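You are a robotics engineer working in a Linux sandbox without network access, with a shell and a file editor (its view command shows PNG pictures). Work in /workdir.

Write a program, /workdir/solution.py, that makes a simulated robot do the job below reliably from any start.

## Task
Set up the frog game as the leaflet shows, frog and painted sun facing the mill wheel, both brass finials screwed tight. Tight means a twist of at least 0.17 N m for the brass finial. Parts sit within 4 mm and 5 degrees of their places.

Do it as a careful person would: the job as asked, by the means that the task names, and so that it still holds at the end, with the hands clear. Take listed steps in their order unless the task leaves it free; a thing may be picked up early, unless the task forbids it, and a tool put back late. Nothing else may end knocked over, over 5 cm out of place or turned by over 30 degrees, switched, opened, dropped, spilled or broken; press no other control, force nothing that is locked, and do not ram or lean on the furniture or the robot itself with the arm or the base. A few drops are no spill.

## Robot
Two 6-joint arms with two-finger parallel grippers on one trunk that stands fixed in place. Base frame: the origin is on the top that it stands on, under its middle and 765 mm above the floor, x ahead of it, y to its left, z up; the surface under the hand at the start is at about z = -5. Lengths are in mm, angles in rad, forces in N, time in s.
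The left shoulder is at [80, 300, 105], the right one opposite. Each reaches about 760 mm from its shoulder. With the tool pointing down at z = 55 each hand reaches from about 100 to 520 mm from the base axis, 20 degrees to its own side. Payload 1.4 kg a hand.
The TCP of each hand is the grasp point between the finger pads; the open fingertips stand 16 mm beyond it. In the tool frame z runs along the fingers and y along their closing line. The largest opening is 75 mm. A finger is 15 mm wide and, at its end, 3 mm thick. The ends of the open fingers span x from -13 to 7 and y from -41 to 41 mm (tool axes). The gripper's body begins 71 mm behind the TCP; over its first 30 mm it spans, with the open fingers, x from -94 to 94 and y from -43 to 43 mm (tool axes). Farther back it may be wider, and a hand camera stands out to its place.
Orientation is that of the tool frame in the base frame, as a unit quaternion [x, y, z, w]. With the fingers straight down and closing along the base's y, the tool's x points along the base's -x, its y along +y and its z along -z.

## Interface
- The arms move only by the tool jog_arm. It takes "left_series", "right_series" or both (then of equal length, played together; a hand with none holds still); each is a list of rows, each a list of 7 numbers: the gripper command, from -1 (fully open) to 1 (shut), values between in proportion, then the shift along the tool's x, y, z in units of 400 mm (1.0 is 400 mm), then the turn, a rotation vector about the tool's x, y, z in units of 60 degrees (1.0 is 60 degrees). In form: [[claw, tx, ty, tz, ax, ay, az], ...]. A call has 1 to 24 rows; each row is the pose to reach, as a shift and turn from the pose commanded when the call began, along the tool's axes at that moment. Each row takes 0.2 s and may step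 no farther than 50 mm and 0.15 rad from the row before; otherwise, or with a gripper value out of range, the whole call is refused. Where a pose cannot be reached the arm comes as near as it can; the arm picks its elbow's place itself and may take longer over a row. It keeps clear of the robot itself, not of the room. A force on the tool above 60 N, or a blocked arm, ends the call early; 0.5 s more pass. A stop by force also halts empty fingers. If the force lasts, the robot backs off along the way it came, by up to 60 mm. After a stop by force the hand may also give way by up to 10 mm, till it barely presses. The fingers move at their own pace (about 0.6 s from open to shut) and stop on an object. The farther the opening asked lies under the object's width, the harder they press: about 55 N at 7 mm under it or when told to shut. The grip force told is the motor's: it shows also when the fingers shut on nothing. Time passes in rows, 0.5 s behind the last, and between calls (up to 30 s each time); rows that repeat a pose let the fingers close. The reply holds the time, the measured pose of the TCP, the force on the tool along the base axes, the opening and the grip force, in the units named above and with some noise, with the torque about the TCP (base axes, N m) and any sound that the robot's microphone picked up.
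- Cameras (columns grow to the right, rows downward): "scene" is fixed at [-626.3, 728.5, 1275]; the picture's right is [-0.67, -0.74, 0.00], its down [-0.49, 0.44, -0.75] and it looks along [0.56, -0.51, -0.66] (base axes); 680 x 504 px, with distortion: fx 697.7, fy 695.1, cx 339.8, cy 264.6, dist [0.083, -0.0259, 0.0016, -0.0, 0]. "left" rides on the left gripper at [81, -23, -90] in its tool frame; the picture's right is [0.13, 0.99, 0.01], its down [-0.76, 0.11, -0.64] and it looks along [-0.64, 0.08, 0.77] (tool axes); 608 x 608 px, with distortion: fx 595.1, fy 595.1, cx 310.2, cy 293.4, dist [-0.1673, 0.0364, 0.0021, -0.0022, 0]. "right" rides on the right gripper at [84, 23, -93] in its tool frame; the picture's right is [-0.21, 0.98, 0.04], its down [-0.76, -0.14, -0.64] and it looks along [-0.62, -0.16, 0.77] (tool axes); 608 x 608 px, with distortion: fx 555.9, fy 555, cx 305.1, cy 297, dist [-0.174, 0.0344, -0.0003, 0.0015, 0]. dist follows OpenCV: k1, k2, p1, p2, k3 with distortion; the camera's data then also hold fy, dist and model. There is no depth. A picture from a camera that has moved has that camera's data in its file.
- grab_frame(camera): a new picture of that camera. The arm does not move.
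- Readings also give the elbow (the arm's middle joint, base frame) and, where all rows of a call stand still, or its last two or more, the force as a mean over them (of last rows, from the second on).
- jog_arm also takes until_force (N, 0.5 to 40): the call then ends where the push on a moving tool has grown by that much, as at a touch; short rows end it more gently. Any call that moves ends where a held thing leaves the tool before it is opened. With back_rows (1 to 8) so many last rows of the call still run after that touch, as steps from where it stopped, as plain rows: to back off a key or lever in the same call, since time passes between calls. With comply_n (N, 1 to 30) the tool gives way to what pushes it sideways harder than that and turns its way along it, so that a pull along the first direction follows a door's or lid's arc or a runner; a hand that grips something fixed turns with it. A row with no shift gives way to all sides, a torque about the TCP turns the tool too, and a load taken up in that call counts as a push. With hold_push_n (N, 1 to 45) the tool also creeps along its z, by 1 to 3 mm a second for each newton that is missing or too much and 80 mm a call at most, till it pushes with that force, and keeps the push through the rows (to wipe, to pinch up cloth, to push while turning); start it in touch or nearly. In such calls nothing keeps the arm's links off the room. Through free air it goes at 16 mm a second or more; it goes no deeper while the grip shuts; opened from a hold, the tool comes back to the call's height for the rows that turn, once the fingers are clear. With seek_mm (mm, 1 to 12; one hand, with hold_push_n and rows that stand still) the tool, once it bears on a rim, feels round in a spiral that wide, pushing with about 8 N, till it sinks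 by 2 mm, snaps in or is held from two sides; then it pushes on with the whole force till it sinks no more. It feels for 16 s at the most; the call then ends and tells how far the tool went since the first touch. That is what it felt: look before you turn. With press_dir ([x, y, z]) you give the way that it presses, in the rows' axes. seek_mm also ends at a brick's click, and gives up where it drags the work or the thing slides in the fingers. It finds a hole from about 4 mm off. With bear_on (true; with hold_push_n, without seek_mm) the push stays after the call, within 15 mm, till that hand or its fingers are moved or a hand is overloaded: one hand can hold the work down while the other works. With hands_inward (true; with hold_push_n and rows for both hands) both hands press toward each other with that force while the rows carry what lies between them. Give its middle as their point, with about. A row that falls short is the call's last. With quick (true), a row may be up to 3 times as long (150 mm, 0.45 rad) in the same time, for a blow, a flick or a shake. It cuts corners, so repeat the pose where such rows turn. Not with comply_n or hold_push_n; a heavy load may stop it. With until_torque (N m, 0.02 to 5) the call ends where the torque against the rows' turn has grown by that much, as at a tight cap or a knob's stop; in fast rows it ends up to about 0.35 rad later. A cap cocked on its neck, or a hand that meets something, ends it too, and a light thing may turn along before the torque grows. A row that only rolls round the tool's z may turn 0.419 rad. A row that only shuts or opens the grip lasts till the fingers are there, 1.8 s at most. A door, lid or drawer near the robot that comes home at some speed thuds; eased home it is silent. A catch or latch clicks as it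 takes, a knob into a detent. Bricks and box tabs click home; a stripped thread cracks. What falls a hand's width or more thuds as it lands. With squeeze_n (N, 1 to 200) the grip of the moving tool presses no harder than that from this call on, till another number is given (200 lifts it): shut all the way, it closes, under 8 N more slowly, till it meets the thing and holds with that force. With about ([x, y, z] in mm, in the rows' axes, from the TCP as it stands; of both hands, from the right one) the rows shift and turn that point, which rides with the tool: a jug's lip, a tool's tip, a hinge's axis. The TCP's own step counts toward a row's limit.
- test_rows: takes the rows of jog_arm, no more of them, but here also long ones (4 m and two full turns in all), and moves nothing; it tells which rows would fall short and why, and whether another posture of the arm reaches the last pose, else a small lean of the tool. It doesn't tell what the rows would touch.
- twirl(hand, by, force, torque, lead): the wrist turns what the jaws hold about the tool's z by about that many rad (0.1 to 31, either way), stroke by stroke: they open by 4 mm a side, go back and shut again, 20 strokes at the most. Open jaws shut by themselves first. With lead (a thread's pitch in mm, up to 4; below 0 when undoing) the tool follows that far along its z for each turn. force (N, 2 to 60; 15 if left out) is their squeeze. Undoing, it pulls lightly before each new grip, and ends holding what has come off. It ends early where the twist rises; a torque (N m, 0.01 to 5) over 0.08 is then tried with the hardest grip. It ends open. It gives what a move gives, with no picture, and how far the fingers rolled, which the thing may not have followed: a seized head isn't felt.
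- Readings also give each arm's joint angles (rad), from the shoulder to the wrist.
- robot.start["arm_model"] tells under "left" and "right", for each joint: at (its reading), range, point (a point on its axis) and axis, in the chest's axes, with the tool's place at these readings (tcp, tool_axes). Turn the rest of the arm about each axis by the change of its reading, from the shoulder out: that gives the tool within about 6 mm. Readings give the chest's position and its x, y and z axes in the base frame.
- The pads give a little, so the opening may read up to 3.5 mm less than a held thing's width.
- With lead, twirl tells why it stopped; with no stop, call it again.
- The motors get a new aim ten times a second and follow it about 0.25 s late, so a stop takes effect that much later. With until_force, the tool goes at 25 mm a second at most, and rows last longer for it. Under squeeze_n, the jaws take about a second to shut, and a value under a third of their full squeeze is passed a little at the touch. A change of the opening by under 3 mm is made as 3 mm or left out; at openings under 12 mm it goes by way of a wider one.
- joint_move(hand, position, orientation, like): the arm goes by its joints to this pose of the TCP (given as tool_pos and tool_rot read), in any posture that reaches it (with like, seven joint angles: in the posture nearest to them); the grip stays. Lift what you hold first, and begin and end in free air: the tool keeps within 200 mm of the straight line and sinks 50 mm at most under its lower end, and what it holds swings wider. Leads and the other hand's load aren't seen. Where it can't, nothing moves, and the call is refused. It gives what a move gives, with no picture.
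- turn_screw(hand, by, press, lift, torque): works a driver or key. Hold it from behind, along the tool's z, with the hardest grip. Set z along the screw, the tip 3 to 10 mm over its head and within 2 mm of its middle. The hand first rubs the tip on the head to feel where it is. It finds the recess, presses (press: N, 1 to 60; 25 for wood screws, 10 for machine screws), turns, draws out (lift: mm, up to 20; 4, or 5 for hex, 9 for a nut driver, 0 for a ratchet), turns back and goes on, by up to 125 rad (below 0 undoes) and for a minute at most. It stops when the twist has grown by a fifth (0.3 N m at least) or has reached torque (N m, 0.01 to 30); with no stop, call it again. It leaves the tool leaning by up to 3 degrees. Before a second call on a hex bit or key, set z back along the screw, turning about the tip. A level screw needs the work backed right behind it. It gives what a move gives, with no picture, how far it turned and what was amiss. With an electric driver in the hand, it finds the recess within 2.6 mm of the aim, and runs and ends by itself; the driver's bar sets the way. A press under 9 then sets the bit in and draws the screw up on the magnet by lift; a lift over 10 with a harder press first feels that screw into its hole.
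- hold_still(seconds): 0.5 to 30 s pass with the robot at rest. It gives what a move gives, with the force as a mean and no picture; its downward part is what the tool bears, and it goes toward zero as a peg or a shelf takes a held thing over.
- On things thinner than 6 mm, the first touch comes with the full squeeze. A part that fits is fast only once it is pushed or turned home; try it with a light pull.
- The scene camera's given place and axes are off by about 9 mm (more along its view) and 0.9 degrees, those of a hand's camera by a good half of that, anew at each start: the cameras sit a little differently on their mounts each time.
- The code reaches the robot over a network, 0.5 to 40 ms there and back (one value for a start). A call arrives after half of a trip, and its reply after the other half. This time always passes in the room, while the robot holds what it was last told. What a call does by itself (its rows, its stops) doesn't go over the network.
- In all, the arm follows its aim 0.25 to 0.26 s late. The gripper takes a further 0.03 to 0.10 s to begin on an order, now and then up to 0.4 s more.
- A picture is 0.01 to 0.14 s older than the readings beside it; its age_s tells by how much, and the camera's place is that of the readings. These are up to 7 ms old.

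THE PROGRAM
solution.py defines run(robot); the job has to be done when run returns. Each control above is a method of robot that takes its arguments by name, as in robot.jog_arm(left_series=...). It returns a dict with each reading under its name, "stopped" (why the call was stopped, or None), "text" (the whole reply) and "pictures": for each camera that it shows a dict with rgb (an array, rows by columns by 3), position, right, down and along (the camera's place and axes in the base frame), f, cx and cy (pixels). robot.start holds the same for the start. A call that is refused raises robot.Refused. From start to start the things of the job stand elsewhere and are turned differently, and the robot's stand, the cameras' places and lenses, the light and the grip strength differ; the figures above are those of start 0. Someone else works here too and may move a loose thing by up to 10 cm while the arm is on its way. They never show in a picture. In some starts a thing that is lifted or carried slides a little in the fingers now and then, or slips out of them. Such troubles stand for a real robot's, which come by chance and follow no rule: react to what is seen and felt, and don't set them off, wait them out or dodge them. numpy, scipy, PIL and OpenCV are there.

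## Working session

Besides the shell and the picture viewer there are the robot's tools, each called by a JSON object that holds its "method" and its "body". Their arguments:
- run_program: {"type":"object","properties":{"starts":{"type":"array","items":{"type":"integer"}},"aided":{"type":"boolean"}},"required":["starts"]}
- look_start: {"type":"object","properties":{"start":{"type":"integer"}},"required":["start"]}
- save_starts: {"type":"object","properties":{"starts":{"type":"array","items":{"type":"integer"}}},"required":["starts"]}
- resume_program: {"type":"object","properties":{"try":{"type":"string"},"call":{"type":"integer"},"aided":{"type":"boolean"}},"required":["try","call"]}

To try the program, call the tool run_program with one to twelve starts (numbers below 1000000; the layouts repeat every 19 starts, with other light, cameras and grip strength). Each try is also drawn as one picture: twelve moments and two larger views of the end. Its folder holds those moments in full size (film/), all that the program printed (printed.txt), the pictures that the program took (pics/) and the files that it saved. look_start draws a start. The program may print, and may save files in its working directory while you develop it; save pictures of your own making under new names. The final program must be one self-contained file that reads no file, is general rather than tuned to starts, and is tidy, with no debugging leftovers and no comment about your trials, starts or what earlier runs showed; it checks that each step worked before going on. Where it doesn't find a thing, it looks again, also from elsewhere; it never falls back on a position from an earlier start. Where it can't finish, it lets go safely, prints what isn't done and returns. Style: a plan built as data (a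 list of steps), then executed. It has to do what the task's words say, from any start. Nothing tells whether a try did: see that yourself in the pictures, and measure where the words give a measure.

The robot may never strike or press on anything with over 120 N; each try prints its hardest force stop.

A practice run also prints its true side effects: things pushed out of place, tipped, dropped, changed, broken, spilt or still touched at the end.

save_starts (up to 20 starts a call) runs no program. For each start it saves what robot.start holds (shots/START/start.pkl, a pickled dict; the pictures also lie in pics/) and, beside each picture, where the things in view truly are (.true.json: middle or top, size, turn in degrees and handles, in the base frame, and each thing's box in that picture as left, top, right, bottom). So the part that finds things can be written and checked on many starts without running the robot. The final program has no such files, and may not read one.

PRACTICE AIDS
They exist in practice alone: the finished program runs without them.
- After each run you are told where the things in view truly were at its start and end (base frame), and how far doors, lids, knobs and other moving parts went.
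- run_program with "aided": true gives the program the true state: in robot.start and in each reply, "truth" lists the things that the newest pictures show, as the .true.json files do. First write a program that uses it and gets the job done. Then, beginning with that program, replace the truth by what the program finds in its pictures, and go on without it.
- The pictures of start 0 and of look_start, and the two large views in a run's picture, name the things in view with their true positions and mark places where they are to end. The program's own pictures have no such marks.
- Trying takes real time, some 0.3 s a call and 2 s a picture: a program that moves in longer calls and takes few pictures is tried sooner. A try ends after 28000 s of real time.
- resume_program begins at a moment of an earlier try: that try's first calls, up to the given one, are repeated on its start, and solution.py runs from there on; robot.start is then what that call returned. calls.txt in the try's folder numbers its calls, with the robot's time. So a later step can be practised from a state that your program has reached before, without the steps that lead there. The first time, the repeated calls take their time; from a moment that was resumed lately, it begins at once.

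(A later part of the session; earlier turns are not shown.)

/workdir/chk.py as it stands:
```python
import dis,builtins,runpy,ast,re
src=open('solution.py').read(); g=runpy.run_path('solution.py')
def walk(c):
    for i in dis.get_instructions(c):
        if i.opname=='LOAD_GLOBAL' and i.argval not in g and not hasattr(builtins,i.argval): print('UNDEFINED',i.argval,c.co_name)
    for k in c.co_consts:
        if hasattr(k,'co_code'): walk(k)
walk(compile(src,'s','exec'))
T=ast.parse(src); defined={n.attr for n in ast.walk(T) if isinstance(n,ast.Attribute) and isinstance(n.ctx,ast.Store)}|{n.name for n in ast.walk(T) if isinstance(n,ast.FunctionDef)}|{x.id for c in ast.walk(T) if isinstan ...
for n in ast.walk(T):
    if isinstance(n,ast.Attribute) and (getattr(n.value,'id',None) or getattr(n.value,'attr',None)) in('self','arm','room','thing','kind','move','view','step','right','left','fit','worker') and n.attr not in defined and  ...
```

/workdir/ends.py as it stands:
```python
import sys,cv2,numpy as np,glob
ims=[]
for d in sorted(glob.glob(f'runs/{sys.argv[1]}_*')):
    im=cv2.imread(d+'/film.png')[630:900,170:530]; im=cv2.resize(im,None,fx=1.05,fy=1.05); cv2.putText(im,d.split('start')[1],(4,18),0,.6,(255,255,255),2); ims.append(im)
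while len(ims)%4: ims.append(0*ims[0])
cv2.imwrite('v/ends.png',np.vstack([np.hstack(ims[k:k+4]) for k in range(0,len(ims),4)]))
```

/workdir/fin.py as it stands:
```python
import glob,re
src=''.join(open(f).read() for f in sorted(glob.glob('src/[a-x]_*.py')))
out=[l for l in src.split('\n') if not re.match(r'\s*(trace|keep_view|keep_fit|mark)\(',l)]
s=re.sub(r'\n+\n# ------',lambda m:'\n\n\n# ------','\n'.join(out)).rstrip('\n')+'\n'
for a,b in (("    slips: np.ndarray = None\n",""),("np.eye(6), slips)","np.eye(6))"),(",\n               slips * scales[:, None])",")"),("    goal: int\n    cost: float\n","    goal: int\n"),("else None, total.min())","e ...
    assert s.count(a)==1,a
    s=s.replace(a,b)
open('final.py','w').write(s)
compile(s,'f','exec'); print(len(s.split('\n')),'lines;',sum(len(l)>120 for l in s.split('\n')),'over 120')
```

{"method": "resume_program", "body": {"try": "070_start26", "call": 160, "aided": true}}

```text
start 26: the program ran to its end; ended at 592 s after 109 calls; force stops 0; side effects: none; picture: runs/071_start26/film.png
truly, at the start (base frame, mm): frog game cabinet middle [451.0, -186.0, 27.0], turned -86.0 degrees; grooved post middle [274.0, 9.0, 75.0], turned 96.0 degrees; side fence middle [330.0, 136.0, 61.0], turned -84.0 degrees; mill fork middle [391.0, -381.0, 31.0], turned -94.0 degrees; arched bridge middle [253.0, -611.0, 13.0], turned -159.0 degrees; grooved post middle [414.0, 25.0, 75.0], turned 3.0 degrees; side fence middle [337.0, 77.0, 61.0], turned -84.0 degrees; mill fork middle [396.0, -441.0, 31.0], turned -95.0 degrees; arched bridge middle [405.0, -496.0, 13.0], turned -85.0 degrees; sun panel middle [324.0, 196.0, 74.0], turned -174.0 degrees; mill wheel middle [505.0, -570.0, 21.0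], turned 165.0 degrees; brass frog middle [343.0, -593.0, 39.0], turned -127.0 degrees; brass finial middle [541.0, -477.0, 21.0], turned 175.0 degrees; brass finial middle [532.0, -417.0, 21.0], turned -178.0 degrees; unsealed sauce bottle middle [581.0, 368.0, 104.0], turned -12.0 degrees; fence board middle [334.0, 106.0, 16.0], turned -84.0 degrees
truly, at the end (base frame, mm): frog game cabinet middle [451.0, -186.0, 27.0], turned -86.0 degrees; grooved post middle [274.0, 9.0, 75.0], turned 96.0 degrees; side fence middle [330.0, 136.0, 61.0], turned -84.0 degrees; mill fork middle [368.0, -220.0, 69.0], turned 94.0 degrees; arched bridge middle [247.0, -603.0, 13.0], turned -163.0 degrees; grooved post middle [414.0, 25.0, 75.0], turned 3.0 degrees; side fence middle [337.0, 77.0, 61.0], turned -84.0 degrees; mill fork middle [398.0, -442.0, 31.0], turned -98.0 degrees; arched bridge middle [405.0, -498.0, 13.0], turned -89.0 degrees; sun panel middle [324.0, 196.0, 74.0], turned -174.0 degrees; mill wheel middle [242.0, -83.0, 12.0], turned -92.0 degrees; brass frog middle [337.0, -591.0, 39.0], turned -130.0 degrees; brass finial middle [542.0, -486.0, 21.0], turned 172.0 degrees; brass finial middle [536.0, -426.0, 21.0], turned 178.0 degrees; capper bell middle [343.0, 497.0, 262.0], slid to -0.0 (shut 0.0, open 20.0); crown capper middle [342.0, 512.0, 181.0], turned 4.0 degrees
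truly, parts that move: capper bell slides from 0 (shut) to 20 (open) mm: -0 at the start, -0 to -0 on the way, -0 at the end
```

```bash
cd /workdir; for d in runs/071_*; do echo $d; grep "ease\|TROUBLE\|LOST\|rock\| lift\|sits\|FAILED\|take\|set down" $d/log.txt | cut -c1-110; done; python3 fin.py && cp final.py solution.py && python3 chk.py; md5sum solution.py
```

```text
runs/071_start26
170  take fork 12 0.86 130.21 [0.2 -0.3 -0.0]
176 TROUBLE the fork is stuck
196  take wheel 31 0.72 254.96 [-0.2 -0.1 0.7]
199   lift 0 [-1.2 0.4 -2.7]
204   set down [0.5 0.7 2.6]
210  take fork 16 0.73 116.90 [-0.5 -0.7 0.2]
214   rock 0 2.84 15.30
216   rock 2 1.54 15.30
218   rock 4 2.06 15.30
220   rock 6 1.61 15.30
222   rock 8 1.52 15.30
224   rock 10 2.57 15.30
226   rock 12 1.98 15.30
228   rock 14 0.55 15.30
230   rock 16 -0.05 15.30
232   rock 18 0.76 15.30
234   rock 20 0.35 15.30
236   rock 22 0.71 15.30
238   rock 24 0.91 15.30
266  sits fork rl 0.63 254 True [-0.2 -0.6 -1.2] [-0.3 0.2 -0.2]
2572 lines; 0 over 120
ATTR? min 1384
ATTR? min 1014
ATTR? clip 1385
d91c2e551c1f2eb331aeffa38824f306  solution.py
```

```bash
cd /workdir && cp final.py final_v2.py && rm -rf src_v2 && cp -r src src_v2 && diff final_v1.py solution.py; grep -c "trace\|pickle\|truth\|open(" solution.py; df -h /workdir | tail -1
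```

```text
1127a1128
>     stuck: bool = False
1225,1226c1226,1227
<     def jammed(self, thing):
<         """Whether a thing is a fork that stands crosswise in a holder of the board."""
---
>     def in_holder(self, thing):
>         """Whether a thing is a fork that stands in a holder of the board."""
1228,1229c1229,1234
<             np.linalg.norm(pose[:3, 3] - FORK_HOLDERS, axis=1).min() < 16 and abs(pose[0, 0]) < 0.7
<             for pose in (inv(board.pose) @ thing.pose for board in self.of("board")))
---
>             cdist(apply(board.pose, FORK_HOLDERS), [thing.pose[:3, 3]]).min() < 16 for board in self.of("board"))
> 
>     def jammed(self, thing):
>         """Whether a thing is a fork that stands crosswise in its holder, or has stuck there."""
>         crosswise = any(abs(board.pose[:3, 0] @ thing.pose[:3, 0]) < 0.7 for board in self.of("board"))
>         return self.in_holder(thing) and (crosswise or thing.stuck)
2041,2042c2046,2047
<         gripped = arm.tool
<         if not (self.rock_out() if self.room.jammed(thing) else self.lift()):
---
>         gripped, room = arm.tool, self.room
>         if not (self.rock_out() if room.jammed(thing) else self.ease_out() if room.in_holder(thing) else self.lift()):
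2056a2062,2074
> 
>     def ease_out(self):
>         """Wiggles a fork out of its holder, pulling too weakly to stir the board.  Gives whether it came free."""
>         arm, fork, gripped = self.right, self.right.load, self.right.tool
>         for _ in range(18):
>             height = arm.tool[2, 3] - gripped[2, 3]
>             if height > fork.kind.depth:
>                 arm.glide([shift(0, 0, fork.kind.rise) @ gripped], 8.0, 2)
>                 arm.weigh()
>                 return True
>             arm.shake(shift(0, 0, height + 2.5) @ gripped, 0.8, 1.0 * Z)
>         fork.stuck = True
>         return False
0
/dev/vda        252G   19G   63G  23% /
```

{"method": "run_program", "body": {"starts": [1019,1020,1021,1022,1023,1024,1025,1026,1027,1028]}}

```text
start 1019: the program ran to its end; ended at 2361 s after 1168 calls; force stops 0; side effects: none; picture: runs/072_start1019/film.png
truly, at the start (base frame, mm): frog game cabinet middle [440.0, -259.0, 26.0], turned -86.0 degrees; grooved post middle [250.0, -71.0, 74.0], turned 95.0 degrees; side fence middle [309.0, 54.0, 60.0], turned -85.0 degrees; mill fork middle [359.0, -475.0, 29.0], turned 84.0 degrees; arched bridge middle [260.0, -692.0, 20.0], turned -148.0 degrees; grooved post middle [389.0, -60.0, 74.0], turned 96.0 degrees; side fence middle [314.0, -6.0, 60.0], turned -85.0 degrees; mill fork middle [385.0, -494.0, 29.0], turned -91.0 degrees; arched bridge middle [363.0, -623.0, 29.0], turned -164.0 degrees; sun panel middle [305.0, 114.0, 73.0], turned 5.0 degrees; mill wheel middle [255.0, -399.0, 11.0], turned -112.0 degrees; brass frog middle [507.0, -641.0, 38.0], turned 98.0 degrees; brass finial middle [436.0, -485.0, 20.0], turned 54.0 degrees; brass finial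 middle [531.0, -473.0, 20.0], turned -120.0 degrees; unsealed sauce bottle middle [504.0, 283.0, 103.0], turned 15.0 degrees; frog board middle [373.0, -544.0, 12.0], turned -86.0 degrees
truly, at the end (base frame, mm): frog game cabinet middle [440.0, -259.0, 26.0], turned -86.0 degrees; grooved post middle [558.0, -377.0, 98.0], turned 4.0 degrees; side fence middle [453.0, -132.0, 99.0], turned -86.0 degrees; mill fork middle [357.0, -291.0, 68.0], turned 94.0 degrees; arched bridge middle [350.0, -184.0, 70.0], turned 94.0 degrees; grooved post middle [542.0, -127.0, 98.0], turned 93.0 degrees; side fence middle [469.0, -383.0, 99.0], turned -87.0 degrees; mill fork middle [354.0, -237.0, 68.0], turned -86.0 degrees; arched bridge middle [360.0, -344.0, 70.0], turned 93.0 degrees; sun panel middle [550.0, -252.0, 120.0], turned -86.0 degrees; mill wheel middle [355.0, -263.0, 81.0], turned -86.0 degrees; brass frog middle [437.0, -259.0, 77.0], turned -87.0 degrees; brass finial middle [558.0, -377.0, 174.0], turned 37.0 degrees; brass finial middle [542.0, -127.0, 174.0], turned -135.0 degrees; capper bell middle [341.0, 426.0, 261.0], slid to -0.0 (shut 0.0, open 20.0); crown capper middle [340.0, 441.0, 180.0], turned 4.0 degrees
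truly, parts that move: capper bell slides from 0 (shut) to 20 (open) mm: -0 at the start, -0 to -0 on the way, -0 at the end; capper lever turns from -80 (shut) to 20 (open) degrees: -80 at the start, -80 to -80 on the way, -80 at the end
The frog game is set up.

start 1020: the program ran to its end; ended at 2532 s after 1286 calls; force stops 0; side effects: none; picture: runs/072_start1020/film.png
truly, at the start (base frame, mm): frog game cabinet middle [437.0, -263.0, 23.0], turned -87.0 degrees; grooved post middle [264.0, -73.0, 70.0], turned -77.0 degrees; side fence middle [310.0, 58.0, 56.0], turned -79.0 degrees; mill fork middle [370.0, -463.0, 27.0], turned -88.0 degrees; arched bridge middle [173.0, -671.0, 16.0], turned 112.0 degrees; grooved post middle [401.0, -47.0, 70.0], turned 8.0 degrees; side fence middle [321.0, -1.0, 56.0], turned -79.0 degrees; mill fork middle [372.0, -523.0, 27.0], turned -88.0 degrees; arched bridge middle [420.0, -647.0, 9.0], turned 46.0 degrees; sun panel middle [299.0, 117.0, 69.0], turned -169.0 degrees; mill wheel middle [505.0, -637.0, 17.0], turned -16.0 degrees; brass frog middle [234.0, -441.0, 34.0], turned -80.0 degrees; brass finial middle [445.0, -491.0, 17.0], turned 147.0 degrees; brass finial middle [382.0, -580.0, 17.0], turned 41.0 degrees; crown capper middle [351.0, 432.0, 177.0], turned 2.0 degrees; capper bell middle [352.0, 417.0, 257.0], slid to -0.0 (shut 0.0, open 20.0)
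truly, at the end (base frame, mm): frog game cabinet middle [437.0, -263.0, 23.0], turned -87.0 degrees; grooved post middle [552.0, -383.0, 94.0], turned -88.0 degrees; side fence middle [452.0, -137.0, 95.0], turned -87.0 degrees; mill fork middle [353.0, -293.0, 65.0], turned -87.0 degrees; arched bridge middle [355.0, -346.0, 66.0], turned 93.0 degrees; grooved post middle [541.0, -133.0, 94.0], turned 2.0 degrees; side fence middle [463.0, -387.0, 95.0], turned -87.0 degrees; mill fork middle [351.0, -240.0, 65.0], turned -87.0 degrees; arched bridge middle [348.0, -186.0, 66.0], turned 93.0 degrees; sun panel middle [547.0, -258.0, 116.0], turned -87.0 degrees; mill wheel middle [353.0, -265.0, 78.0], turned 93.0 degrees; brass frog middle [434.0, -263.0, 73.0], turned -88.0 degrees; brass finial middle [541.0, -133.0, 170.0], turned 121.0 degrees; brass finial middle [552.0, -383.0, 170.0], turned 29.0 degrees; capper bell middle [352.0, 417.0, 257.0], slid to -0.0 (shut 0.0, open 20.0); crown capper middle [351.0, 432.0, 177.0], turned 2.0 degrees
truly, parts that move: capper bell slides from 0 (shut) to 20 (open) mm: -0 at the start, -0 to -0 on the way, -0 at the end
The frog game is set up.

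start 1021: the program ran to its end; ended at 2694 s after 1298 calls; force stops 0; side effects: none; picture: runs/072_start1021/film.png
truly, at the start (base frame, mm): frog game cabinet middle [357.0, -353.0, 30.0], turned -102.0 degrees; grooved post middle [247.0, -134.0, 77.0], turned 163.0 degrees; side fence middle [341.0, -32.0, 63.0], turned -102.0 degrees; mill fork middle [243.0, -522.0, 34.0], turned -102.0 degrees; arched bridge middle [16.0, -671.0, 12.0], turned -33.0 degrees; grooved post middle [384.0, -164.0, 77.0], turned 163.0 degrees; side fence middle [328.0, -90.0, 63.0], turned -102.0 degrees; mill fork middle [254.0, -563.0, 33.0], turned 67.0 degrees; arched bridge middle [148.0, -713.0, 16.0], turned 145.0 degrees; sun panel middle [354.0, 27.0, 76.0], turned -12.0 degrees; mill wheel middle [280.0, -620.0, 23.0], turned -154.0 degrees; brass frog middle [-14.0, -486.0, 20.0], turned 171.0 degrees; brass finial middle [381.0, -557.0, 24.0], turned -134.0 degrees; brass finial middle [275.0, -690.0, 24.0], turned -53.0 degrees; crown capper middle [456.0, 348.0, 184.0], turned -12.0 degrees; capper bell middle [452.0, 333.0, 264.0], slid to -0.0 (shut 0.0, open 20.0)
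truly, at the end (base frame, mm): frog game cabinet middle [357.0, -353.0, 30.0], turned -102.0 degrees; grooved post middle [438.0, -499.0, 101.0], turned 77.0 degrees; side fence middle [404.0, -235.0, 102.0], turned -102.0 degrees; mill fork middle [269.0, -361.0, 72.0], turned -103.0 degrees; arched bridge middle [291.0, -256.0, 73.0], turned 78.0 degrees; grooved post middle [492.0, -254.0, 101.0], turned 167.0 degrees; side fence middle [351.0, -479.0, 102.0], turned -102.0 degrees; mill fork middle [280.0, -308.0, 72.0], turned 77.0 degrees; arched bridge middle [257.0, -412.0, 73.0], turned -103.0 degrees; sun panel middle [465.0, -376.0, 123.0], turned -102.0 degrees; mill wheel middle [274.0, -335.0, 84.0], turned -103.0 degrees; brass frog middle [355.0, -352.0, 80.0], turned -103.0 degrees; brass finial middle [438.0, -499.0, 177.0], turned -178.0 degrees; brass finial middle [492.0, -254.0, 177.0], turned 40.0 degrees; capper bell middle [452.0, 333.0, 264.0], slid to -0.0 (shut 0.0, open 20.0); crown capper middle [456.0, 348.0, 184.0], turned -12.0 degrees
truly, parts that move: capper bell slides from 0 (shut) to 20 (open) mm: -0 at the start, -0 to -0 on the way, -0 at the end
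The frog game is set up.

start 1022: the program ran to its end; ended at 2567 s after 1253 calls; force stops 0; side effects: none; picture: runs/072_start1022/film.png
truly, at the start (base frame, mm): frog game cabinet middle [449.0, -294.0, 23.0], turned -86.0 degrees; grooved post middle [257.0, -77.0, 70.0], turned 94.0 degrees; side fence middle [318.0, 47.0, 56.0], turned -86.0 degrees; mill fork middle [386.0, -488.0, 27.0], turned -86.0 degrees; arched bridge middle [248.0, -648.0, 25.0], turned -73.0 degrees; grooved post middle [396.0, -68.0, 70.0], turned 94.0 degrees; side fence middle [322.0, -12.0, 56.0], turned -86.0 degrees; mill fork middle [390.0, -548.0, 27.0], turned -86.0 degrees; arched bridge middle [530.0, -506.0, 9.0], turned -105.0 degrees; sun panel middle [315.0, 107.0, 69.0], turned -176.0 degrees; mill wheel middle [470.0, -636.0, 16.0], turned 103.0 degrees; brass frog middle [321.0, -516.0, 34.0], turned 107.0 degrees; brass finial middle [268.0, -433.0, 8.0], turned 63.0 degrees; brass finial middle [444.0, -465.0, 17.0], turned 36.0 degrees; unsealed sauce bottle middle [522.0, 270.0, 99.0], turned -40.0 degrees; crown capper middle [351.0, 407.0, 177.0], turned 4.0 degrees
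truly, at the end (base frame, mm): frog game cabinet middle [450.0, -294.0, 23.0], turned -87.0 degrees; grooved post middle [567.0, -412.0, 94.0], turned 93.0 degrees; side fence middle [463.0, -167.0, 95.0], turned -86.0 degrees; mill fork middle [367.0, -326.0, 65.0], turned -87.0 degrees; arched bridge middle [369.0, -378.0, 66.0], turned -87.0 degrees; grooved post middle [552.0, -162.0, 94.0], turned 93.0 degrees; side fence middle [478.0, -417.0, 95.0], turned -87.0 degrees; mill fork middle [363.0, -272.0, 65.0], turned -87.0 degrees; arched bridge middle [360.0, -219.0, 66.0], turned 93.0 degrees; sun panel middle [560.0, -288.0, 116.0], turned -86.0 degrees; mill wheel middle [365.0, -298.0, 77.0], turned -87.0 degrees; brass frog middle [447.0, -294.0, 73.0], turned -87.0 degrees; brass finial middle [567.0, -412.0, 170.0], turned 42.0 degrees; brass finial middle [552.0, -162.0, 170.0], turned -7.0 degrees; fence board middle [321.0, 18.0, 11.0], turned -86.0 degrees; frog board middle [381.0, -579.0, 8.0], turned -86.0 degrees
truly, parts that move: capper bell slides from 0 (shut) to 20 (open) mm: -0 at the start, -0 to -0 on the way, -0 at the end; capper lever turns from -80 (shut) to 20 (open) degrees: -80 at the start, -80 to -80 on the way, -80 at the end
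The frog game is set up.

start 1023: the program ran to its end; ended at 2766 s after 1416 calls; force stops 0; side effects: none; picture: runs/072_start1023/film.png
truly, at the start (base frame, mm): frog game cabinet middle [445.0, -173.0, 21.0], turned -86.0 degrees; grooved post middle [316.0, 16.0, 69.0], turned 5.0 degrees; side fence middle [366.0, 145.0, 55.0], turned -81.0 degrees; mill fork middle [393.0, -386.0, 25.0], turned -87.0 degrees; arched bridge middle [219.0, -555.0, 4.0], turned -174.0 degrees; grooved post middle [454.0, 37.0, 69.0], turned -77.0 degrees; side fence middle [375.0, 86.0, 55.0], turned -81.0 degrees; mill fork middle [396.0, -446.0, 25.0], turned 93.0 degrees; arched bridge middle [326.0, -401.0, 15.0], turned -67.0 degrees; sun panel middle [358.0, 205.0, 68.0], turned -171.0 degrees; mill wheel middle [534.0, -531.0, 15.0], turned 113.0 degrees; brass frog middle [225.0, -385.0, 33.0], turned -158.0 degrees; brass finial middle [565.0, -454.0, 11.0], turned -6.0 degrees; brass finial middle [455.0, -430.0, 15.0], turned -24.0 degrees; unsealed sauce bottle middle [514.0, 344.0, 97.0], turned 21.0 degrees; fence board middle [371.0, 116.0, 10.0], turned -81.0 degrees
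truly, at the end (base frame, mm): frog game cabinet middle [445.0, -173.0, 21.0], turned -86.0 degrees; grooved post middle [562.0, -291.0, 93.0], turned 3.0 degrees; side fence middle [458.0, -46.0, 94.0], turned -86.0 degrees; mill fork middle [362.0, -205.0, 63.0], turned -86.0 degrees; arched bridge middle [355.0, -98.0, 65.0], turned 93.0 degrees; grooved post middle [547.0, -41.0, 93.0], turned -87.0 degrees; side fence middle [473.0, -296.0, 94.0], turned -86.0 degrees; mill fork middle [359.0, -151.0, 63.0], turned 94.0 degrees; arched bridge middle [365.0, -258.0, 65.0], turned 93.0 degrees; sun panel middle [555.0, -166.0, 115.0], turned -86.0 degrees; mill wheel middle [361.0, -177.0, 76.0], turned 94.0 degrees; brass frog middle [442.0, -173.0, 72.0], turned -86.0 degrees; brass finial middle [547.0, -41.0, 168.0], turned 37.0 degrees; brass finial middle [562.0, -291.0, 168.0], turned -47.0 degrees; capper bell middle [375.0, 494.0, 256.0], slid to -0.0 (shut 0.0, open 20.0); crown capper middle [374.0, 509.0, 175.0], turned 3.0 degrees
truly, parts that move: capper bell slides from 0 (shut) to 20 (open) mm: -0 at the start, -0 to -0 on the way, -0 at the end; capper lever turns from -80 (shut) to 20 (open) degrees: -80 at the start, -80 to -80 on the way, -80 at the end
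The frog game is set up.

start 1024: the program ran to its end; ended at 2572 s after 1251 calls; force stops 0; side effects: none; picture: runs/072_start1024/film.png
truly, at the start (base frame, mm): frog game cabinet middle [427.0, -287.0, 26.0], turned -93.0 degrees; grooved post middle [275.0, -32.0, 73.0], turned -12.0 degrees; side fence middle [369.0, 71.0, 59.0], turned -102.0 degrees; mill fork middle [349.0, -467.0, 30.0], turned -103.0 degrees; arched bridge middle [153.0, -640.0, 9.0], turned -118.0 degrees; grooved post middle [412.0, -62.0, 73.0], turned 78.0 degrees; side fence middle [356.0, 12.0, 59.0], turned -102.0 degrees; mill fork middle [335.0, -504.0, 29.0], turned -74.0 degrees; arched bridge middle [483.0, -533.0, 12.0], turned -154.0 degrees; sun panel middle [382.0, 129.0, 72.0], turned -12.0 degrees; mill wheel middle [417.0, -649.0, 20.0], turned -164.0 degrees; brass frog middle [225.0, -431.0, 37.0], turned 175.0 degrees; brass finial middle [422.0, -486.0, 20.0], turned -129.0 degrees; brass finial middle [377.0, -545.0, 20.0], turned 16.0 degrees; crown capper middle [426.0, 425.0, 180.0], turned -4.0 degrees; frog board middle [334.0, -556.0, 11.0], turned -94.0 degrees
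truly, at the end (base frame, mm): frog game cabinet middle [429.0, -287.0, 26.0], turned -93.0 degrees; grooved post middle [533.0, -417.0, 97.0], turned -93.0 degrees; side fence middle [456.0, -163.0, 98.0], turned -93.0 degrees; mill fork middle [343.0, -310.0, 68.0], turned -93.0 degrees; arched bridge middle [340.0, -363.0, 69.0], turned 87.0 degrees; grooved post middle [545.0, -167.0, 97.0], turned 86.0 degrees; side fence middle [443.0, -413.0, 98.0], turned -93.0 degrees; mill fork middle [346.0, -256.0, 68.0], turned -93.0 degrees; arched bridge middle [348.0, -203.0, 69.0], turned 87.0 degrees; sun panel middle [539.0, -293.0, 119.0], turned -93.0 degrees; mill wheel middle [345.0, -282.0, 81.0], turned 87.0 degrees; brass frog middle [426.0, -287.0, 76.0], turned -93.0 degrees; brass finial middle [545.0, -167.0, 173.0], turned -165.0 degrees; brass finial middle [533.0, -417.0, 173.0], turned 12.0 degrees; frog board middle [334.0, -555.0, 11.0], turned -94.0 degrees; fence board middle [366.0, 39.0, 14.0], turned -98.0 degrees
truly, parts that move: capper bell slides from 0 (shut) to 20 (open) mm: -0 at the start, -0 to -0 on the way, -0 at the end
The frog game is set up.

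start 1025: the program ran to its end; ended at 2861 s after 1431 calls; force stops 0; side effects: none; picture: runs/072_start1025/film.png
truly, at the start (base frame, mm): frog game cabinet middle [455.0, -252.0, 30.0], turned -85.0 degrees; grooved post middle [268.0, -50.0, 77.0], turned -85.0 degrees; side fence middle [327.0, 76.0, 63.0], turned -85.0 degrees; mill fork middle [429.0, -445.0, 33.0], turned 81.0 degrees; arched bridge middle [224.0, -605.0, 13.0], turned 171.0 degrees; grooved post middle [408.0, -37.0, 77.0], turned 95.0 degrees; side fence middle [332.0, 16.0, 63.0], turned -85.0 degrees; mill fork middle [408.0, -519.0, 34.0], turned -85.0 degrees; arched bridge middle [349.0, -545.0, 16.0], turned -11.0 degrees; sun panel middle [322.0, 136.0, 76.0], turned -175.0 degrees; mill wheel middle [400.0, -646.0, 24.0], turned 69.0 degrees; brass frog middle [566.0, -575.0, 41.0], turned 5.0 degrees; brass finial middle [350.0, -471.0, 24.0], turned 3.0 degrees; brass finial middle [294.0, -442.0, 24.0], turned 154.0 degrees; unsealed sauce bottle middle [533.0, 349.0, 106.0], turned 20.0 degrees; crown capper middle [342.0, 447.0, 184.0], turned 5.0 degrees
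truly, at the end (base frame, mm): frog game cabinet middle [455.0, -251.0, 30.0], turned -85.0 degrees; grooved post middle [575.0, -367.0, 101.0], turned -176.0 degrees; side fence middle [465.0, -125.0, 102.0], turned -85.0 degrees; mill fork middle [373.0, -285.0, 72.0], turned 95.0 degrees; arched bridge middle [364.0, -179.0, 73.0], turned 95.0 degrees; grooved post middle [554.0, -118.0, 101.0], turned 95.0 degrees; side fence middle [486.0, -374.0, 102.0], turned -85.0 degrees; mill fork middle [368.0, -232.0, 72.0], turned -85.0 degrees; arched bridge middle [377.0, -339.0, 73.0], turned -85.0 degrees; sun panel middle [565.0, -242.0, 123.0], turned -85.0 degrees; mill wheel middle [371.0, -260.0, 85.0], turned -85.0 degrees; brass frog middle [452.0, -252.0, 80.0], turned -85.0 degrees; brass finial middle [554.0, -118.0, 177.0], turned -7.0 degrees; brass finial middle [575.0, -367.0, 177.0], turned -126.0 degrees; crown capper middle [342.0, 447.0, 184.0], turned 5.0 degrees; frog board middle [400.0, -550.0, 15.0], turned -85.0 degrees
truly, parts that move: capper bell slides from 0 (shut) to 20 (open) mm: -0 at the start, -0 to -0 on the way, -0 at the end
The frog game is set up.

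start 1026: the program ran to its end; ended at 2633 s after 1294 calls; force stops 0; side effects: none; picture: runs/072_start1026/film.png
truly, at the start (base frame, mm): frog game cabinet middle [431.0, -191.0, 26.0], turned -88.0 degrees; grooved post middle [227.0, -6.0, 73.0], turned 89.0 degrees; side fence middle [289.0, 118.0, 59.0], turned -86.0 degrees; mill fork middle [364.0, -384.0, 30.0], turned -88.0 degrees; arched bridge middle [200.0, -594.0, 9.0], turned -137.0 degrees; grooved post middle [367.0, 3.0, 73.0], turned 94.0 degrees; side fence middle [293.0, 58.0, 59.0], turned -86.0 degrees; mill fork middle [358.0, -420.0, 29.0], turned 8.0 degrees; arched bridge middle [337.0, -570.0, 12.0], turned 53.0 degrees; sun panel middle [295.0, 172.0, 70.0], turned -170.0 degrees; mill wheel middle [505.0, -529.0, 20.0], turned -81.0 degrees; brass frog middle [258.0, -418.0, 38.0], turned 92.0 degrees; brass finial middle [513.0, -435.0, 20.0], turned 106.0 degrees; brass finial middle [231.0, -364.0, 20.0], turned 125.0 degrees; unsealed sauce bottle middle [527.0, 358.0, 102.0], turned 55.0 degrees; frog board middle [357.0, -474.0, 11.0], turned -88.0 degrees
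truly, at the end (base frame, mm): frog game cabinet middle [431.0, -191.0, 26.0], turned -88.0 degrees; grooved post middle [546.0, -312.0, 97.0], turned 2.0 degrees; side fence middle [446.0, -65.0, 98.0], turned -88.0 degrees; mill fork middle [347.0, -221.0, 68.0], turned 92.0 degrees; arched bridge middle [349.0, -274.0, 69.0], turned 93.0 degrees; grooved post middle [536.0, -62.0, 97.0], turned 91.0 degrees; side fence middle [457.0, -315.0, 98.0], turned -87.0 degrees; mill fork middle [345.0, -167.0, 68.0], turned 92.0 degrees; arched bridge middle [343.0, -115.0, 69.0], turned 92.0 degrees; sun panel middle [540.0, -187.0, 119.0], turned -88.0 degrees; mill wheel middle [346.0, -196.0, 81.0], turned -88.0 degrees; brass frog middle [428.0, -191.0, 76.0], turned -88.0 degrees; brass finial middle [536.0, -62.0, 173.0], turned 104.0 degrees; brass finial middle [546.0, -312.0, 173.0], turned 71.0 degrees; capper bell middle [347.0, 496.0, 260.0], slid to -0.0 (shut 0.0, open 20.0); crown capper middle [347.0, 511.0, 180.0], turned 2.0 degrees
truly, parts that move: capper bell slides from 0 (shut) to 20 (open) mm: -0 at the start, -0 to -0 on the way, -0 at the end; capper lever turns from -80 (shut) to 20 (open) degrees: -80 at the start, -80 to -80 on the way, -80 at the end
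The frog game is set up.

start 1027: the program ran to its end; ended at 2654 s after 1306 calls; force stops 0; side effects: none; picture: runs/072_start1027/film.png
truly, at the start (base frame, mm): frog game cabinet middle [439.0, -249.0, 31.0], turned -98.0 degrees; grooved post middle [267.0, -34.0, 78.0], turned 88.0 degrees; side fence middle [340.0, 84.0, 64.0], turned -92.0 degrees; mill fork middle [380.0, -435.0, 34.0], turned 88.0 degrees; arched bridge middle [214.0, -658.0, 17.0], turned 60.0 degrees; grooved post middle [407.0, -38.0, 78.0], turned 88.0 degrees; side fence middle [338.0, 24.0, 64.0], turned -92.0 degrees; mill fork middle [367.0, -517.0, 35.0], turned 180.0 degrees; arched bridge middle [476.0, -636.0, 17.0], turned -3.0 degrees; sun panel middle [342.0, 144.0, 77.0], turned 178.0 degrees; mill wheel middle [345.0, -660.0, 25.0], turned 146.0 degrees; brass frog middle [513.0, -569.0, 42.0], turned -38.0 degrees; brass finial middle [358.0, -570.0, 25.0], turned -170.0 degrees; brass finial middle [407.0, -501.0, 25.0], turned 26.0 degrees; crown capper middle [387.0, 438.0, 185.0], turned 0.0 degrees; unsealed sauce bottle middle [567.0, 286.0, 107.0], turned -26.0 degrees
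truly, at the end (base frame, mm): frog game cabinet middle [439.0, -249.0, 31.0], turned -98.0 degrees; grooved post middle [531.0, -388.0, 102.0], turned -8.0 degrees; side fence middle [476.0, -128.0, 103.0], turned -97.0 degrees; mill fork middle [351.0, -265.0, 73.0], turned 82.0 degrees; arched bridge middle [344.0, -317.0, 74.0], turned 82.0 degrees; grooved post middle [565.0, -140.0, 102.0], turned 82.0 degrees; side fence middle [442.0, -376.0, 103.0], turned -97.0 degrees; mill fork middle [359.0, -211.0, 73.0], turned -98.0 degrees; arched bridge middle [366.0, -159.0, 74.0], turned 82.0 degrees; sun panel middle [548.0, -264.0, 124.0], turned -98.0 degrees; mill wheel middle [355.0, -237.0, 86.0], turned 82.0 degrees; brass frog middle [436.0, -249.0, 81.0], turned -99.0 degrees; brass finial middle [565.0, -140.0, 178.0], turned -158.0 degrees; brass finial middle [531.0, -388.0, 178.0], turned -2.0 degrees; frog board middle [357.0, -547.0, 16.0], turned -90.0 degrees; fence board middle [340.0, 54.0, 19.0], turned -92.0 degrees
truly, parts that move: capper bell slides from 0 (shut) to 20 (open) mm: -0 at the start, -0 to -0 on the way, -0 at the end
The frog game is set up.

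start 1028: the program ran to its end; ended at 2688 s after 1389 calls; force stops 0; side effects: none; picture: runs/072_start1028/film.png
truly, at the start (base frame, mm): frog game cabinet middle [472.0, -211.0, 27.0], turned -85.0 degrees; grooved post middle [302.0, -34.0, 74.0], turned 95.0 degrees; side fence middle [362.0, 91.0, 60.0], turned -85.0 degrees; mill fork middle [412.0, -407.0, 31.0], turned -85.0 degrees; arched bridge middle [224.0, -601.0, 20.0], turned -71.0 degrees; grooved post middle [442.0, -23.0, 74.0], turned 8.0 degrees; side fence middle [367.0, 31.0, 60.0], turned -85.0 degrees; mill fork middle [395.0, -474.0, 30.0], turned -166.0 degrees; arched bridge middle [350.0, -611.0, 13.0], turned -15.0 degrees; sun panel middle [358.0, 151.0, 73.0], turned 5.0 degrees; mill wheel middle [470.0, -469.0, 21.0], turned 95.0 degrees; brass frog middle [364.0, -430.0, 38.0], turned 103.0 degrees; brass finial middle [514.0, -530.0, 21.0], turned 124.0 degrees; brass finial middle [538.0, -433.0, 21.0], turned -150.0 degrees; unsealed sauce bottle middle [593.0, 288.0, 103.0], turned 53.0 degrees; crown capper middle [361.0, 487.0, 181.0], turned 5.0 degrees
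truly, at the end (base frame, mm): frog game cabinet middle [471.0, -211.0, 27.0], turned -86.0 degrees; grooved post middle [591.0, -328.0, 98.0], turned 94.0 degrees; side fence middle [482.0, -85.0, 99.0], turned -86.0 degrees; mill fork middle [389.0, -245.0, 69.0], turned -86.0 degrees; arched bridge middle [380.0, -138.0, 70.0], turned 95.0 degrees; grooved post middle [571.0, -78.0, 98.0], turned 3.0 degrees; side fence middle [502.0, -334.0, 99.0], turned -86.0 degrees; mill fork middle [385.0, -191.0, 69.0], turned -86.0 degrees; arched bridge middle [393.0, -298.0, 70.0], turned 94.0 degrees; sun panel middle [581.0, -204.0, 120.0], turned -85.0 degrees; mill wheel middle [387.0, -217.0, 82.0], turned 94.0 degrees; brass frog middle [469.0, -212.0, 77.0], turned -85.0 degrees; brass finial middle [571.0, -78.0, 174.0], turned -159.0 degrees; brass finial middle [591.0, -328.0, 174.0], turned -168.0 degrees; capper bell middle [363.0, 472.0, 261.0], slid to -0.0 (shut 0.0, open 20.0); crown capper middle [361.0, 487.0, 181.0], turned 5.0 degrees
truly, parts that move: capper bell slides from 0 (shut) to 20 (open) mm: -0 at the start, -0 to -0 on the way, -0 at the end
The frog game is set up.
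```

```bash
cd /workdir && cat meas.py && python3 meas.py <<'E'
1019:440 -259 26 -86;558 -377 98 4;453 -132 99 -86;357 -291 68 94;350 -184 70 94;542 -127 98 93;469 -383 99 -87;354 -237 68 -86;360 -344 70 93;550 -252 120 -86;355 -263 81 -86;437 -259 77 -87;558 -377 174 37;542 -127 174 -135
1020:437 -263 23 -87;552 -383 94 -88;452 -137 95 -87;353 -293 65 -87;355 -346 66 93;541 -133 94 2;463 -387 95 -87;351 -240 65 -87;348 -186 66 93;547 -258 116 -87;353 -265 78 93;434 -263 73 -88;541 -133 170 121;552 -383 170 29
1021:357 -353 30 -102;438 -499 101 77;404 -235 102 -102;269 -361 72 -103;291 -256 73 78;492 -254 101 167;351 -479 102 -102;280 -308 72 77;257 -412 73 -103;465 -376 123 -102;274 -335 84 -103;355 -352 80 -103;438 -499 177 -178;492 -254 177 40
1022:450 -294 23 -87;567 -412 94 93;463 -167 95 -86;367 -326 65 -87;369 -378 66 -87;552 -162 94 93;478 -417 95 -87;363 -272 65 -87;360 -219 66 93;560 -288 116 -86;365 -298 77 -87;447 -294 73 -87;567 -412 170 42;552 -162 170 -7
1023:445 -173 21 -86;562 -291 93 3;458 -46 94 -86;362 -205 63 -86;355 -98 65 93;547 -41 93 -87;473 -296 94 -86;359 -151 63 94;365 -258 65 93;555 -166 115 -86;361 -177 76 94;442 -173 72 -86;547 -41 168 37;562 -291 168 -47
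1024:429 -287 26 -93;533 -417 97 -93;456 -163 98 -93;343 -310 68 -93;340 -363 69 87;545 -167 97 86;443 -413 98 -93;346 -256 68 -93;348 -203 69 87;539 -293 119 -93;345 -282 81 87;426 -287 76 -93;545 -167 173 -165;533 -417 173 12
1025:455 -251 30 -85;575 -367 101 -176;465 -125 102 -85;373 -285 72 95;364 -179 73 95;554 -118 101 95;486 -374 102 -85;368 -232 72 -85;377 -339 73 -85;565 -242 123 -85;371 -260 85 -85;452 -252 80 -85;554 -118 177 -7;575 -367 177 -126
1026:431 -191 26 -88;546 -312 97 2;446 -65 98 -88;347 -221 68 92;349 -274 69 93;536 -62 97 91;457 -315 98 -87;345 -167 68 92;343 -115 69 92;540 -187 119 -88;346 -196 81 -88;428 -191 76 -88;536 -62 173 104;546 -312 173 71
1027:439 -249 31 -98;531 -388 102 -8;476 -128 103 -97;351 -265 73 82;344 -317 74 82;565 -140 102 82;442 -376 103 -97;359 -211 73 -98;366 -159 74 82;548 -264 124 -98;355 -237 86 82;436 -249 81 -99;565 -140 178 -158;531 -388 178 -2
1028:471 -211 27 -86;591 -328 98 94;482 -85 99 -86;389 -245 69 -86;380 -138 70 95;571 -78 98 3;502 -334 99 -86;385 -191 69 -86;393 -298 70 94;581 -204 120 -85;387 -217 82 94;469 -212 77 -85;571 -78 174 -159;591 -328 174 -168
E
python3 ends.py 072; md5sum solution.py final_v2.py runs/072_start1028/solution.py; cat runs/072_*/printed.txt | sort | uniq -c
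```

```text
import numpy as np,sys
N='cab post fence fork bridge post fence fork bridge panel wheel frog finial finial'.split()
G=dict(post=(110,125,71.5,90),fence=(21.4,125,72.5,360),fork=(-85,27,42,180),bridge=(-85,80,43.5,180),panel=(110,0,93.5,360),wheel=(-85,0,55,180),frog=(-2.8,0,50.3,360),finial=(110,125,147.3,1e-3))
for line in sys.stdin:
    s,r=line.split(':'); P=np.array([x.split() for x in r.split(';')],float); c=P[0]; a=np.radians(c[3]+90); R=np.array([[np.cos(a),np.sin(a),0],[-np.sin(a),np.cos(a),0],[0,0,1]]); out=[]
    for n,p in zip(N[1:],P[1:]):
        q=R@(p[:3]-c[:3]); q[1]=abs(q[1]); m=G[n][3]; out.append((np.linalg.norm(q-G[n][:3]),abs((p[3]-c[3]+m/2)%m-m/2),n))
    d=max(out); t=max(out,key=lambda o:o[1]); print(s,len(out),'parts, worst %.1f mm (%s), %.0f deg (%s)'%(d[0],d[2],t[1],t[2]))
1019 13 parts, worst 1.9 mm (wheel), 1 deg (post)
1020 13 parts, worst 2.6 mm (wheel), 1 deg (post)
1021 13 parts, worst 1.7 mm (bridge), 1 deg (post)
1022 13 parts, worst 2.2 mm (fence), 1 deg (fence)
1023 13 parts, worst 2.1 mm (fence), 1 deg (post)
1024 13 parts, worst 1.1 mm (post), 1 deg (post)
1025 13 parts, worst 1.7 mm (wheel), 1 deg (post)
1026 13 parts, worst 2.1 mm (fence), 1 deg (bridge)
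1027 13 parts, worst 1.7 mm (fence), 1 deg (fence)
1028 13 parts, worst 1.8 mm (bridge), 1 deg (bridge)
d91c2e551c1f2eb331aeffa38824f306  solution.py
d91c2e551c1f2eb331aeffa38824f306  final_v2.py
d91c2e551c1f2eb331aeffa38824f306  runs/072_start1028/solution.py
     10 The frog game is set up.
```

View /workdir/v/ends.png

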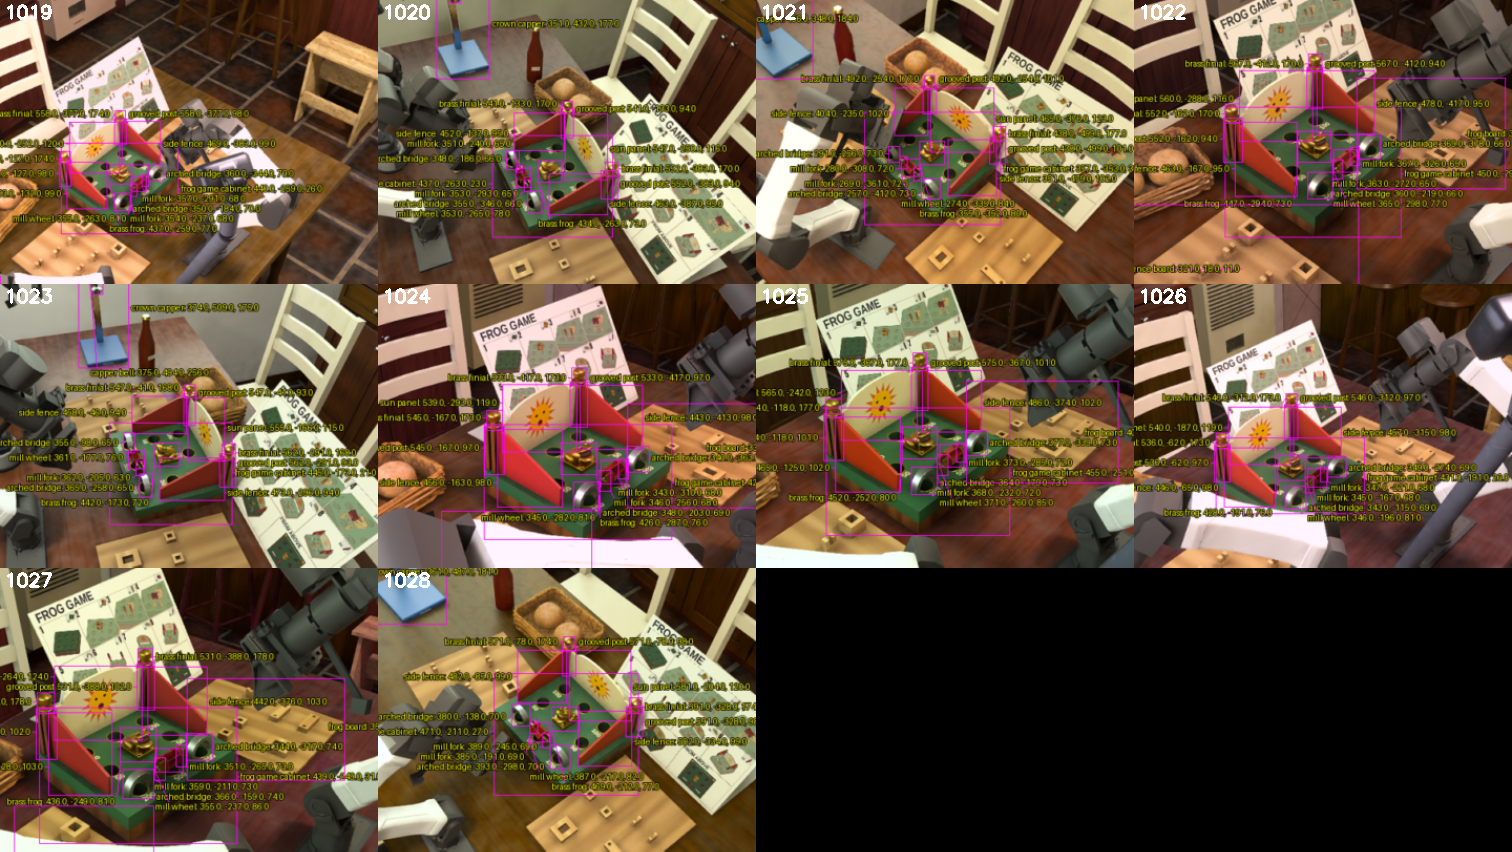

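```bash
cd /workdir && python3 - <<'E'
import glob,os,re
for d in sorted(glob.glob('runs/072_*'))+['runs/065_start1013']:
    P=sorted((int(os.path.basename(f).split('_')[0]),os.path.basename(f).split('_')[1][0]) for f in glob.glob(d+'/pics/*.png')+glob.glob(d+'/pics/*.jpg'))
    s=''.join(c for _,c in P)
    print(d[5:],len(P),[(P[m.start()][0],len(m.group())) for m in re.finditer('r{9,}',s)])
E
cat pv.py | head -20
```

```text
072_start1019 273 [(43, 63), (908, 12), (1090, 12)]
072_start1020 306 [(41, 53), (908, 13), (977, 12), (1187, 12)]
072_start1021 284 [(43, 58), (1005, 12), (1203, 12)]
072_start1022 288 [(42, 58), (954, 12), (1173, 12)]
072_start1023 315 [(45, 56), (1038, 12), (1257, 12)]
072_start1024 284 [(43, 55), (962, 12), (1153, 12)]
072_start1025 310 [(41, 57), (372, 19), (592, 14), (1041, 12), (1287, 12)]
072_start1026 293 [(45, 57), (433, 19), (992, 12), (1174, 12)]
072_start1027 278 [(40, 55), (982, 12), (1179, 12)]
072_start1028 303 [(43, 59), (737, 14), (983, 12), (1227, 12)]
065_start1013 726 [(42, 59), (922, 14), (1012, 454)]
import sys,glob,cv2,numpy as np,json
def pics(t):
    F=sorted(glob.glob(f'/workdir/runs/{t}/pics/*.png'),key=lambda f:int(f.split('/')[-1].split('_')[0])); F=[f for f in F if '/000_' not in f]
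    C=[l.split() for l in open(f'/workdir/runs/{t}/calls.txt')]; C=[(int(c[0]),float(c[1])) for c in C if c[-1]=='grab_frame']
    return list(zip(C[::-1],F[::-1]))[::-1],len(C),len(F)
if __name__=='__main__':
    t=sys.argv[1]; P,a,b=pics(t)
    if len(sys.argv)==2:
        print(a,b); print(' '.join('%d%s'%(c[0],'L' if 'left' in f else '') for c,f in P)); sys.exit()
    size=int(sys.argv[2]); ims=[]
    for r in sys.argv[3:]:
        a,b=map(int,(r.split('-')*2)[:2])
        for c,f in P:
            if a<=c[0]<=b:
                j=json.load(open(f[:-3]+'json')); up=j['right'][2],j['down'][2]; k=int(round(np.arctan2(up[0],-up[1])/(np.pi/2)))%4
                im=cv2.resize(np.rot90(cv2.imread(f),k).copy(),(size,size),interpolation=cv2.INTER_AREA); cv2.putText(im,'%d%s %.0fs'%(c[0],'L' if 'left' in f else '',c[1]),(4,18),0,.6,(0,255,0),2); ims.append(im)
    n=min(len(ims),1500//size)
    while len(ims)%n: ims.append(0*ims[0])
    cv2.imwrite('/workdir/v/a.png',np.vstack([np.hstack(ims[k:k+n]) for k in range(0,len(ims),n)]))
```

```bash
cd /workdir && python3 pv.py 072_start1025 187 345-440 575-640 && cp v/a.png v/b1.png; python3 pv.py 072_start1026 187 425-500 && cp v/a.png v/b2.png; python3 pv.py 072_start1020 187 890-975 && cp v/a.png v/b3.png; python3 pv.py 072_start1028 187 725-790 && cp v/a.png v/b4.png; python3 - <<'E'
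import cv2,numpy as np
I=[cv2.imread(f'/workdir/v/b{k}.png') for k in (2,3,4)]
cv2.imwrite('/workdir/v/b5.png',np.vstack([np.vstack([i,np.full((12,i.shape[1],3),255,np.uint8)]) for i in I]))
E
```

```text
(no output)
```

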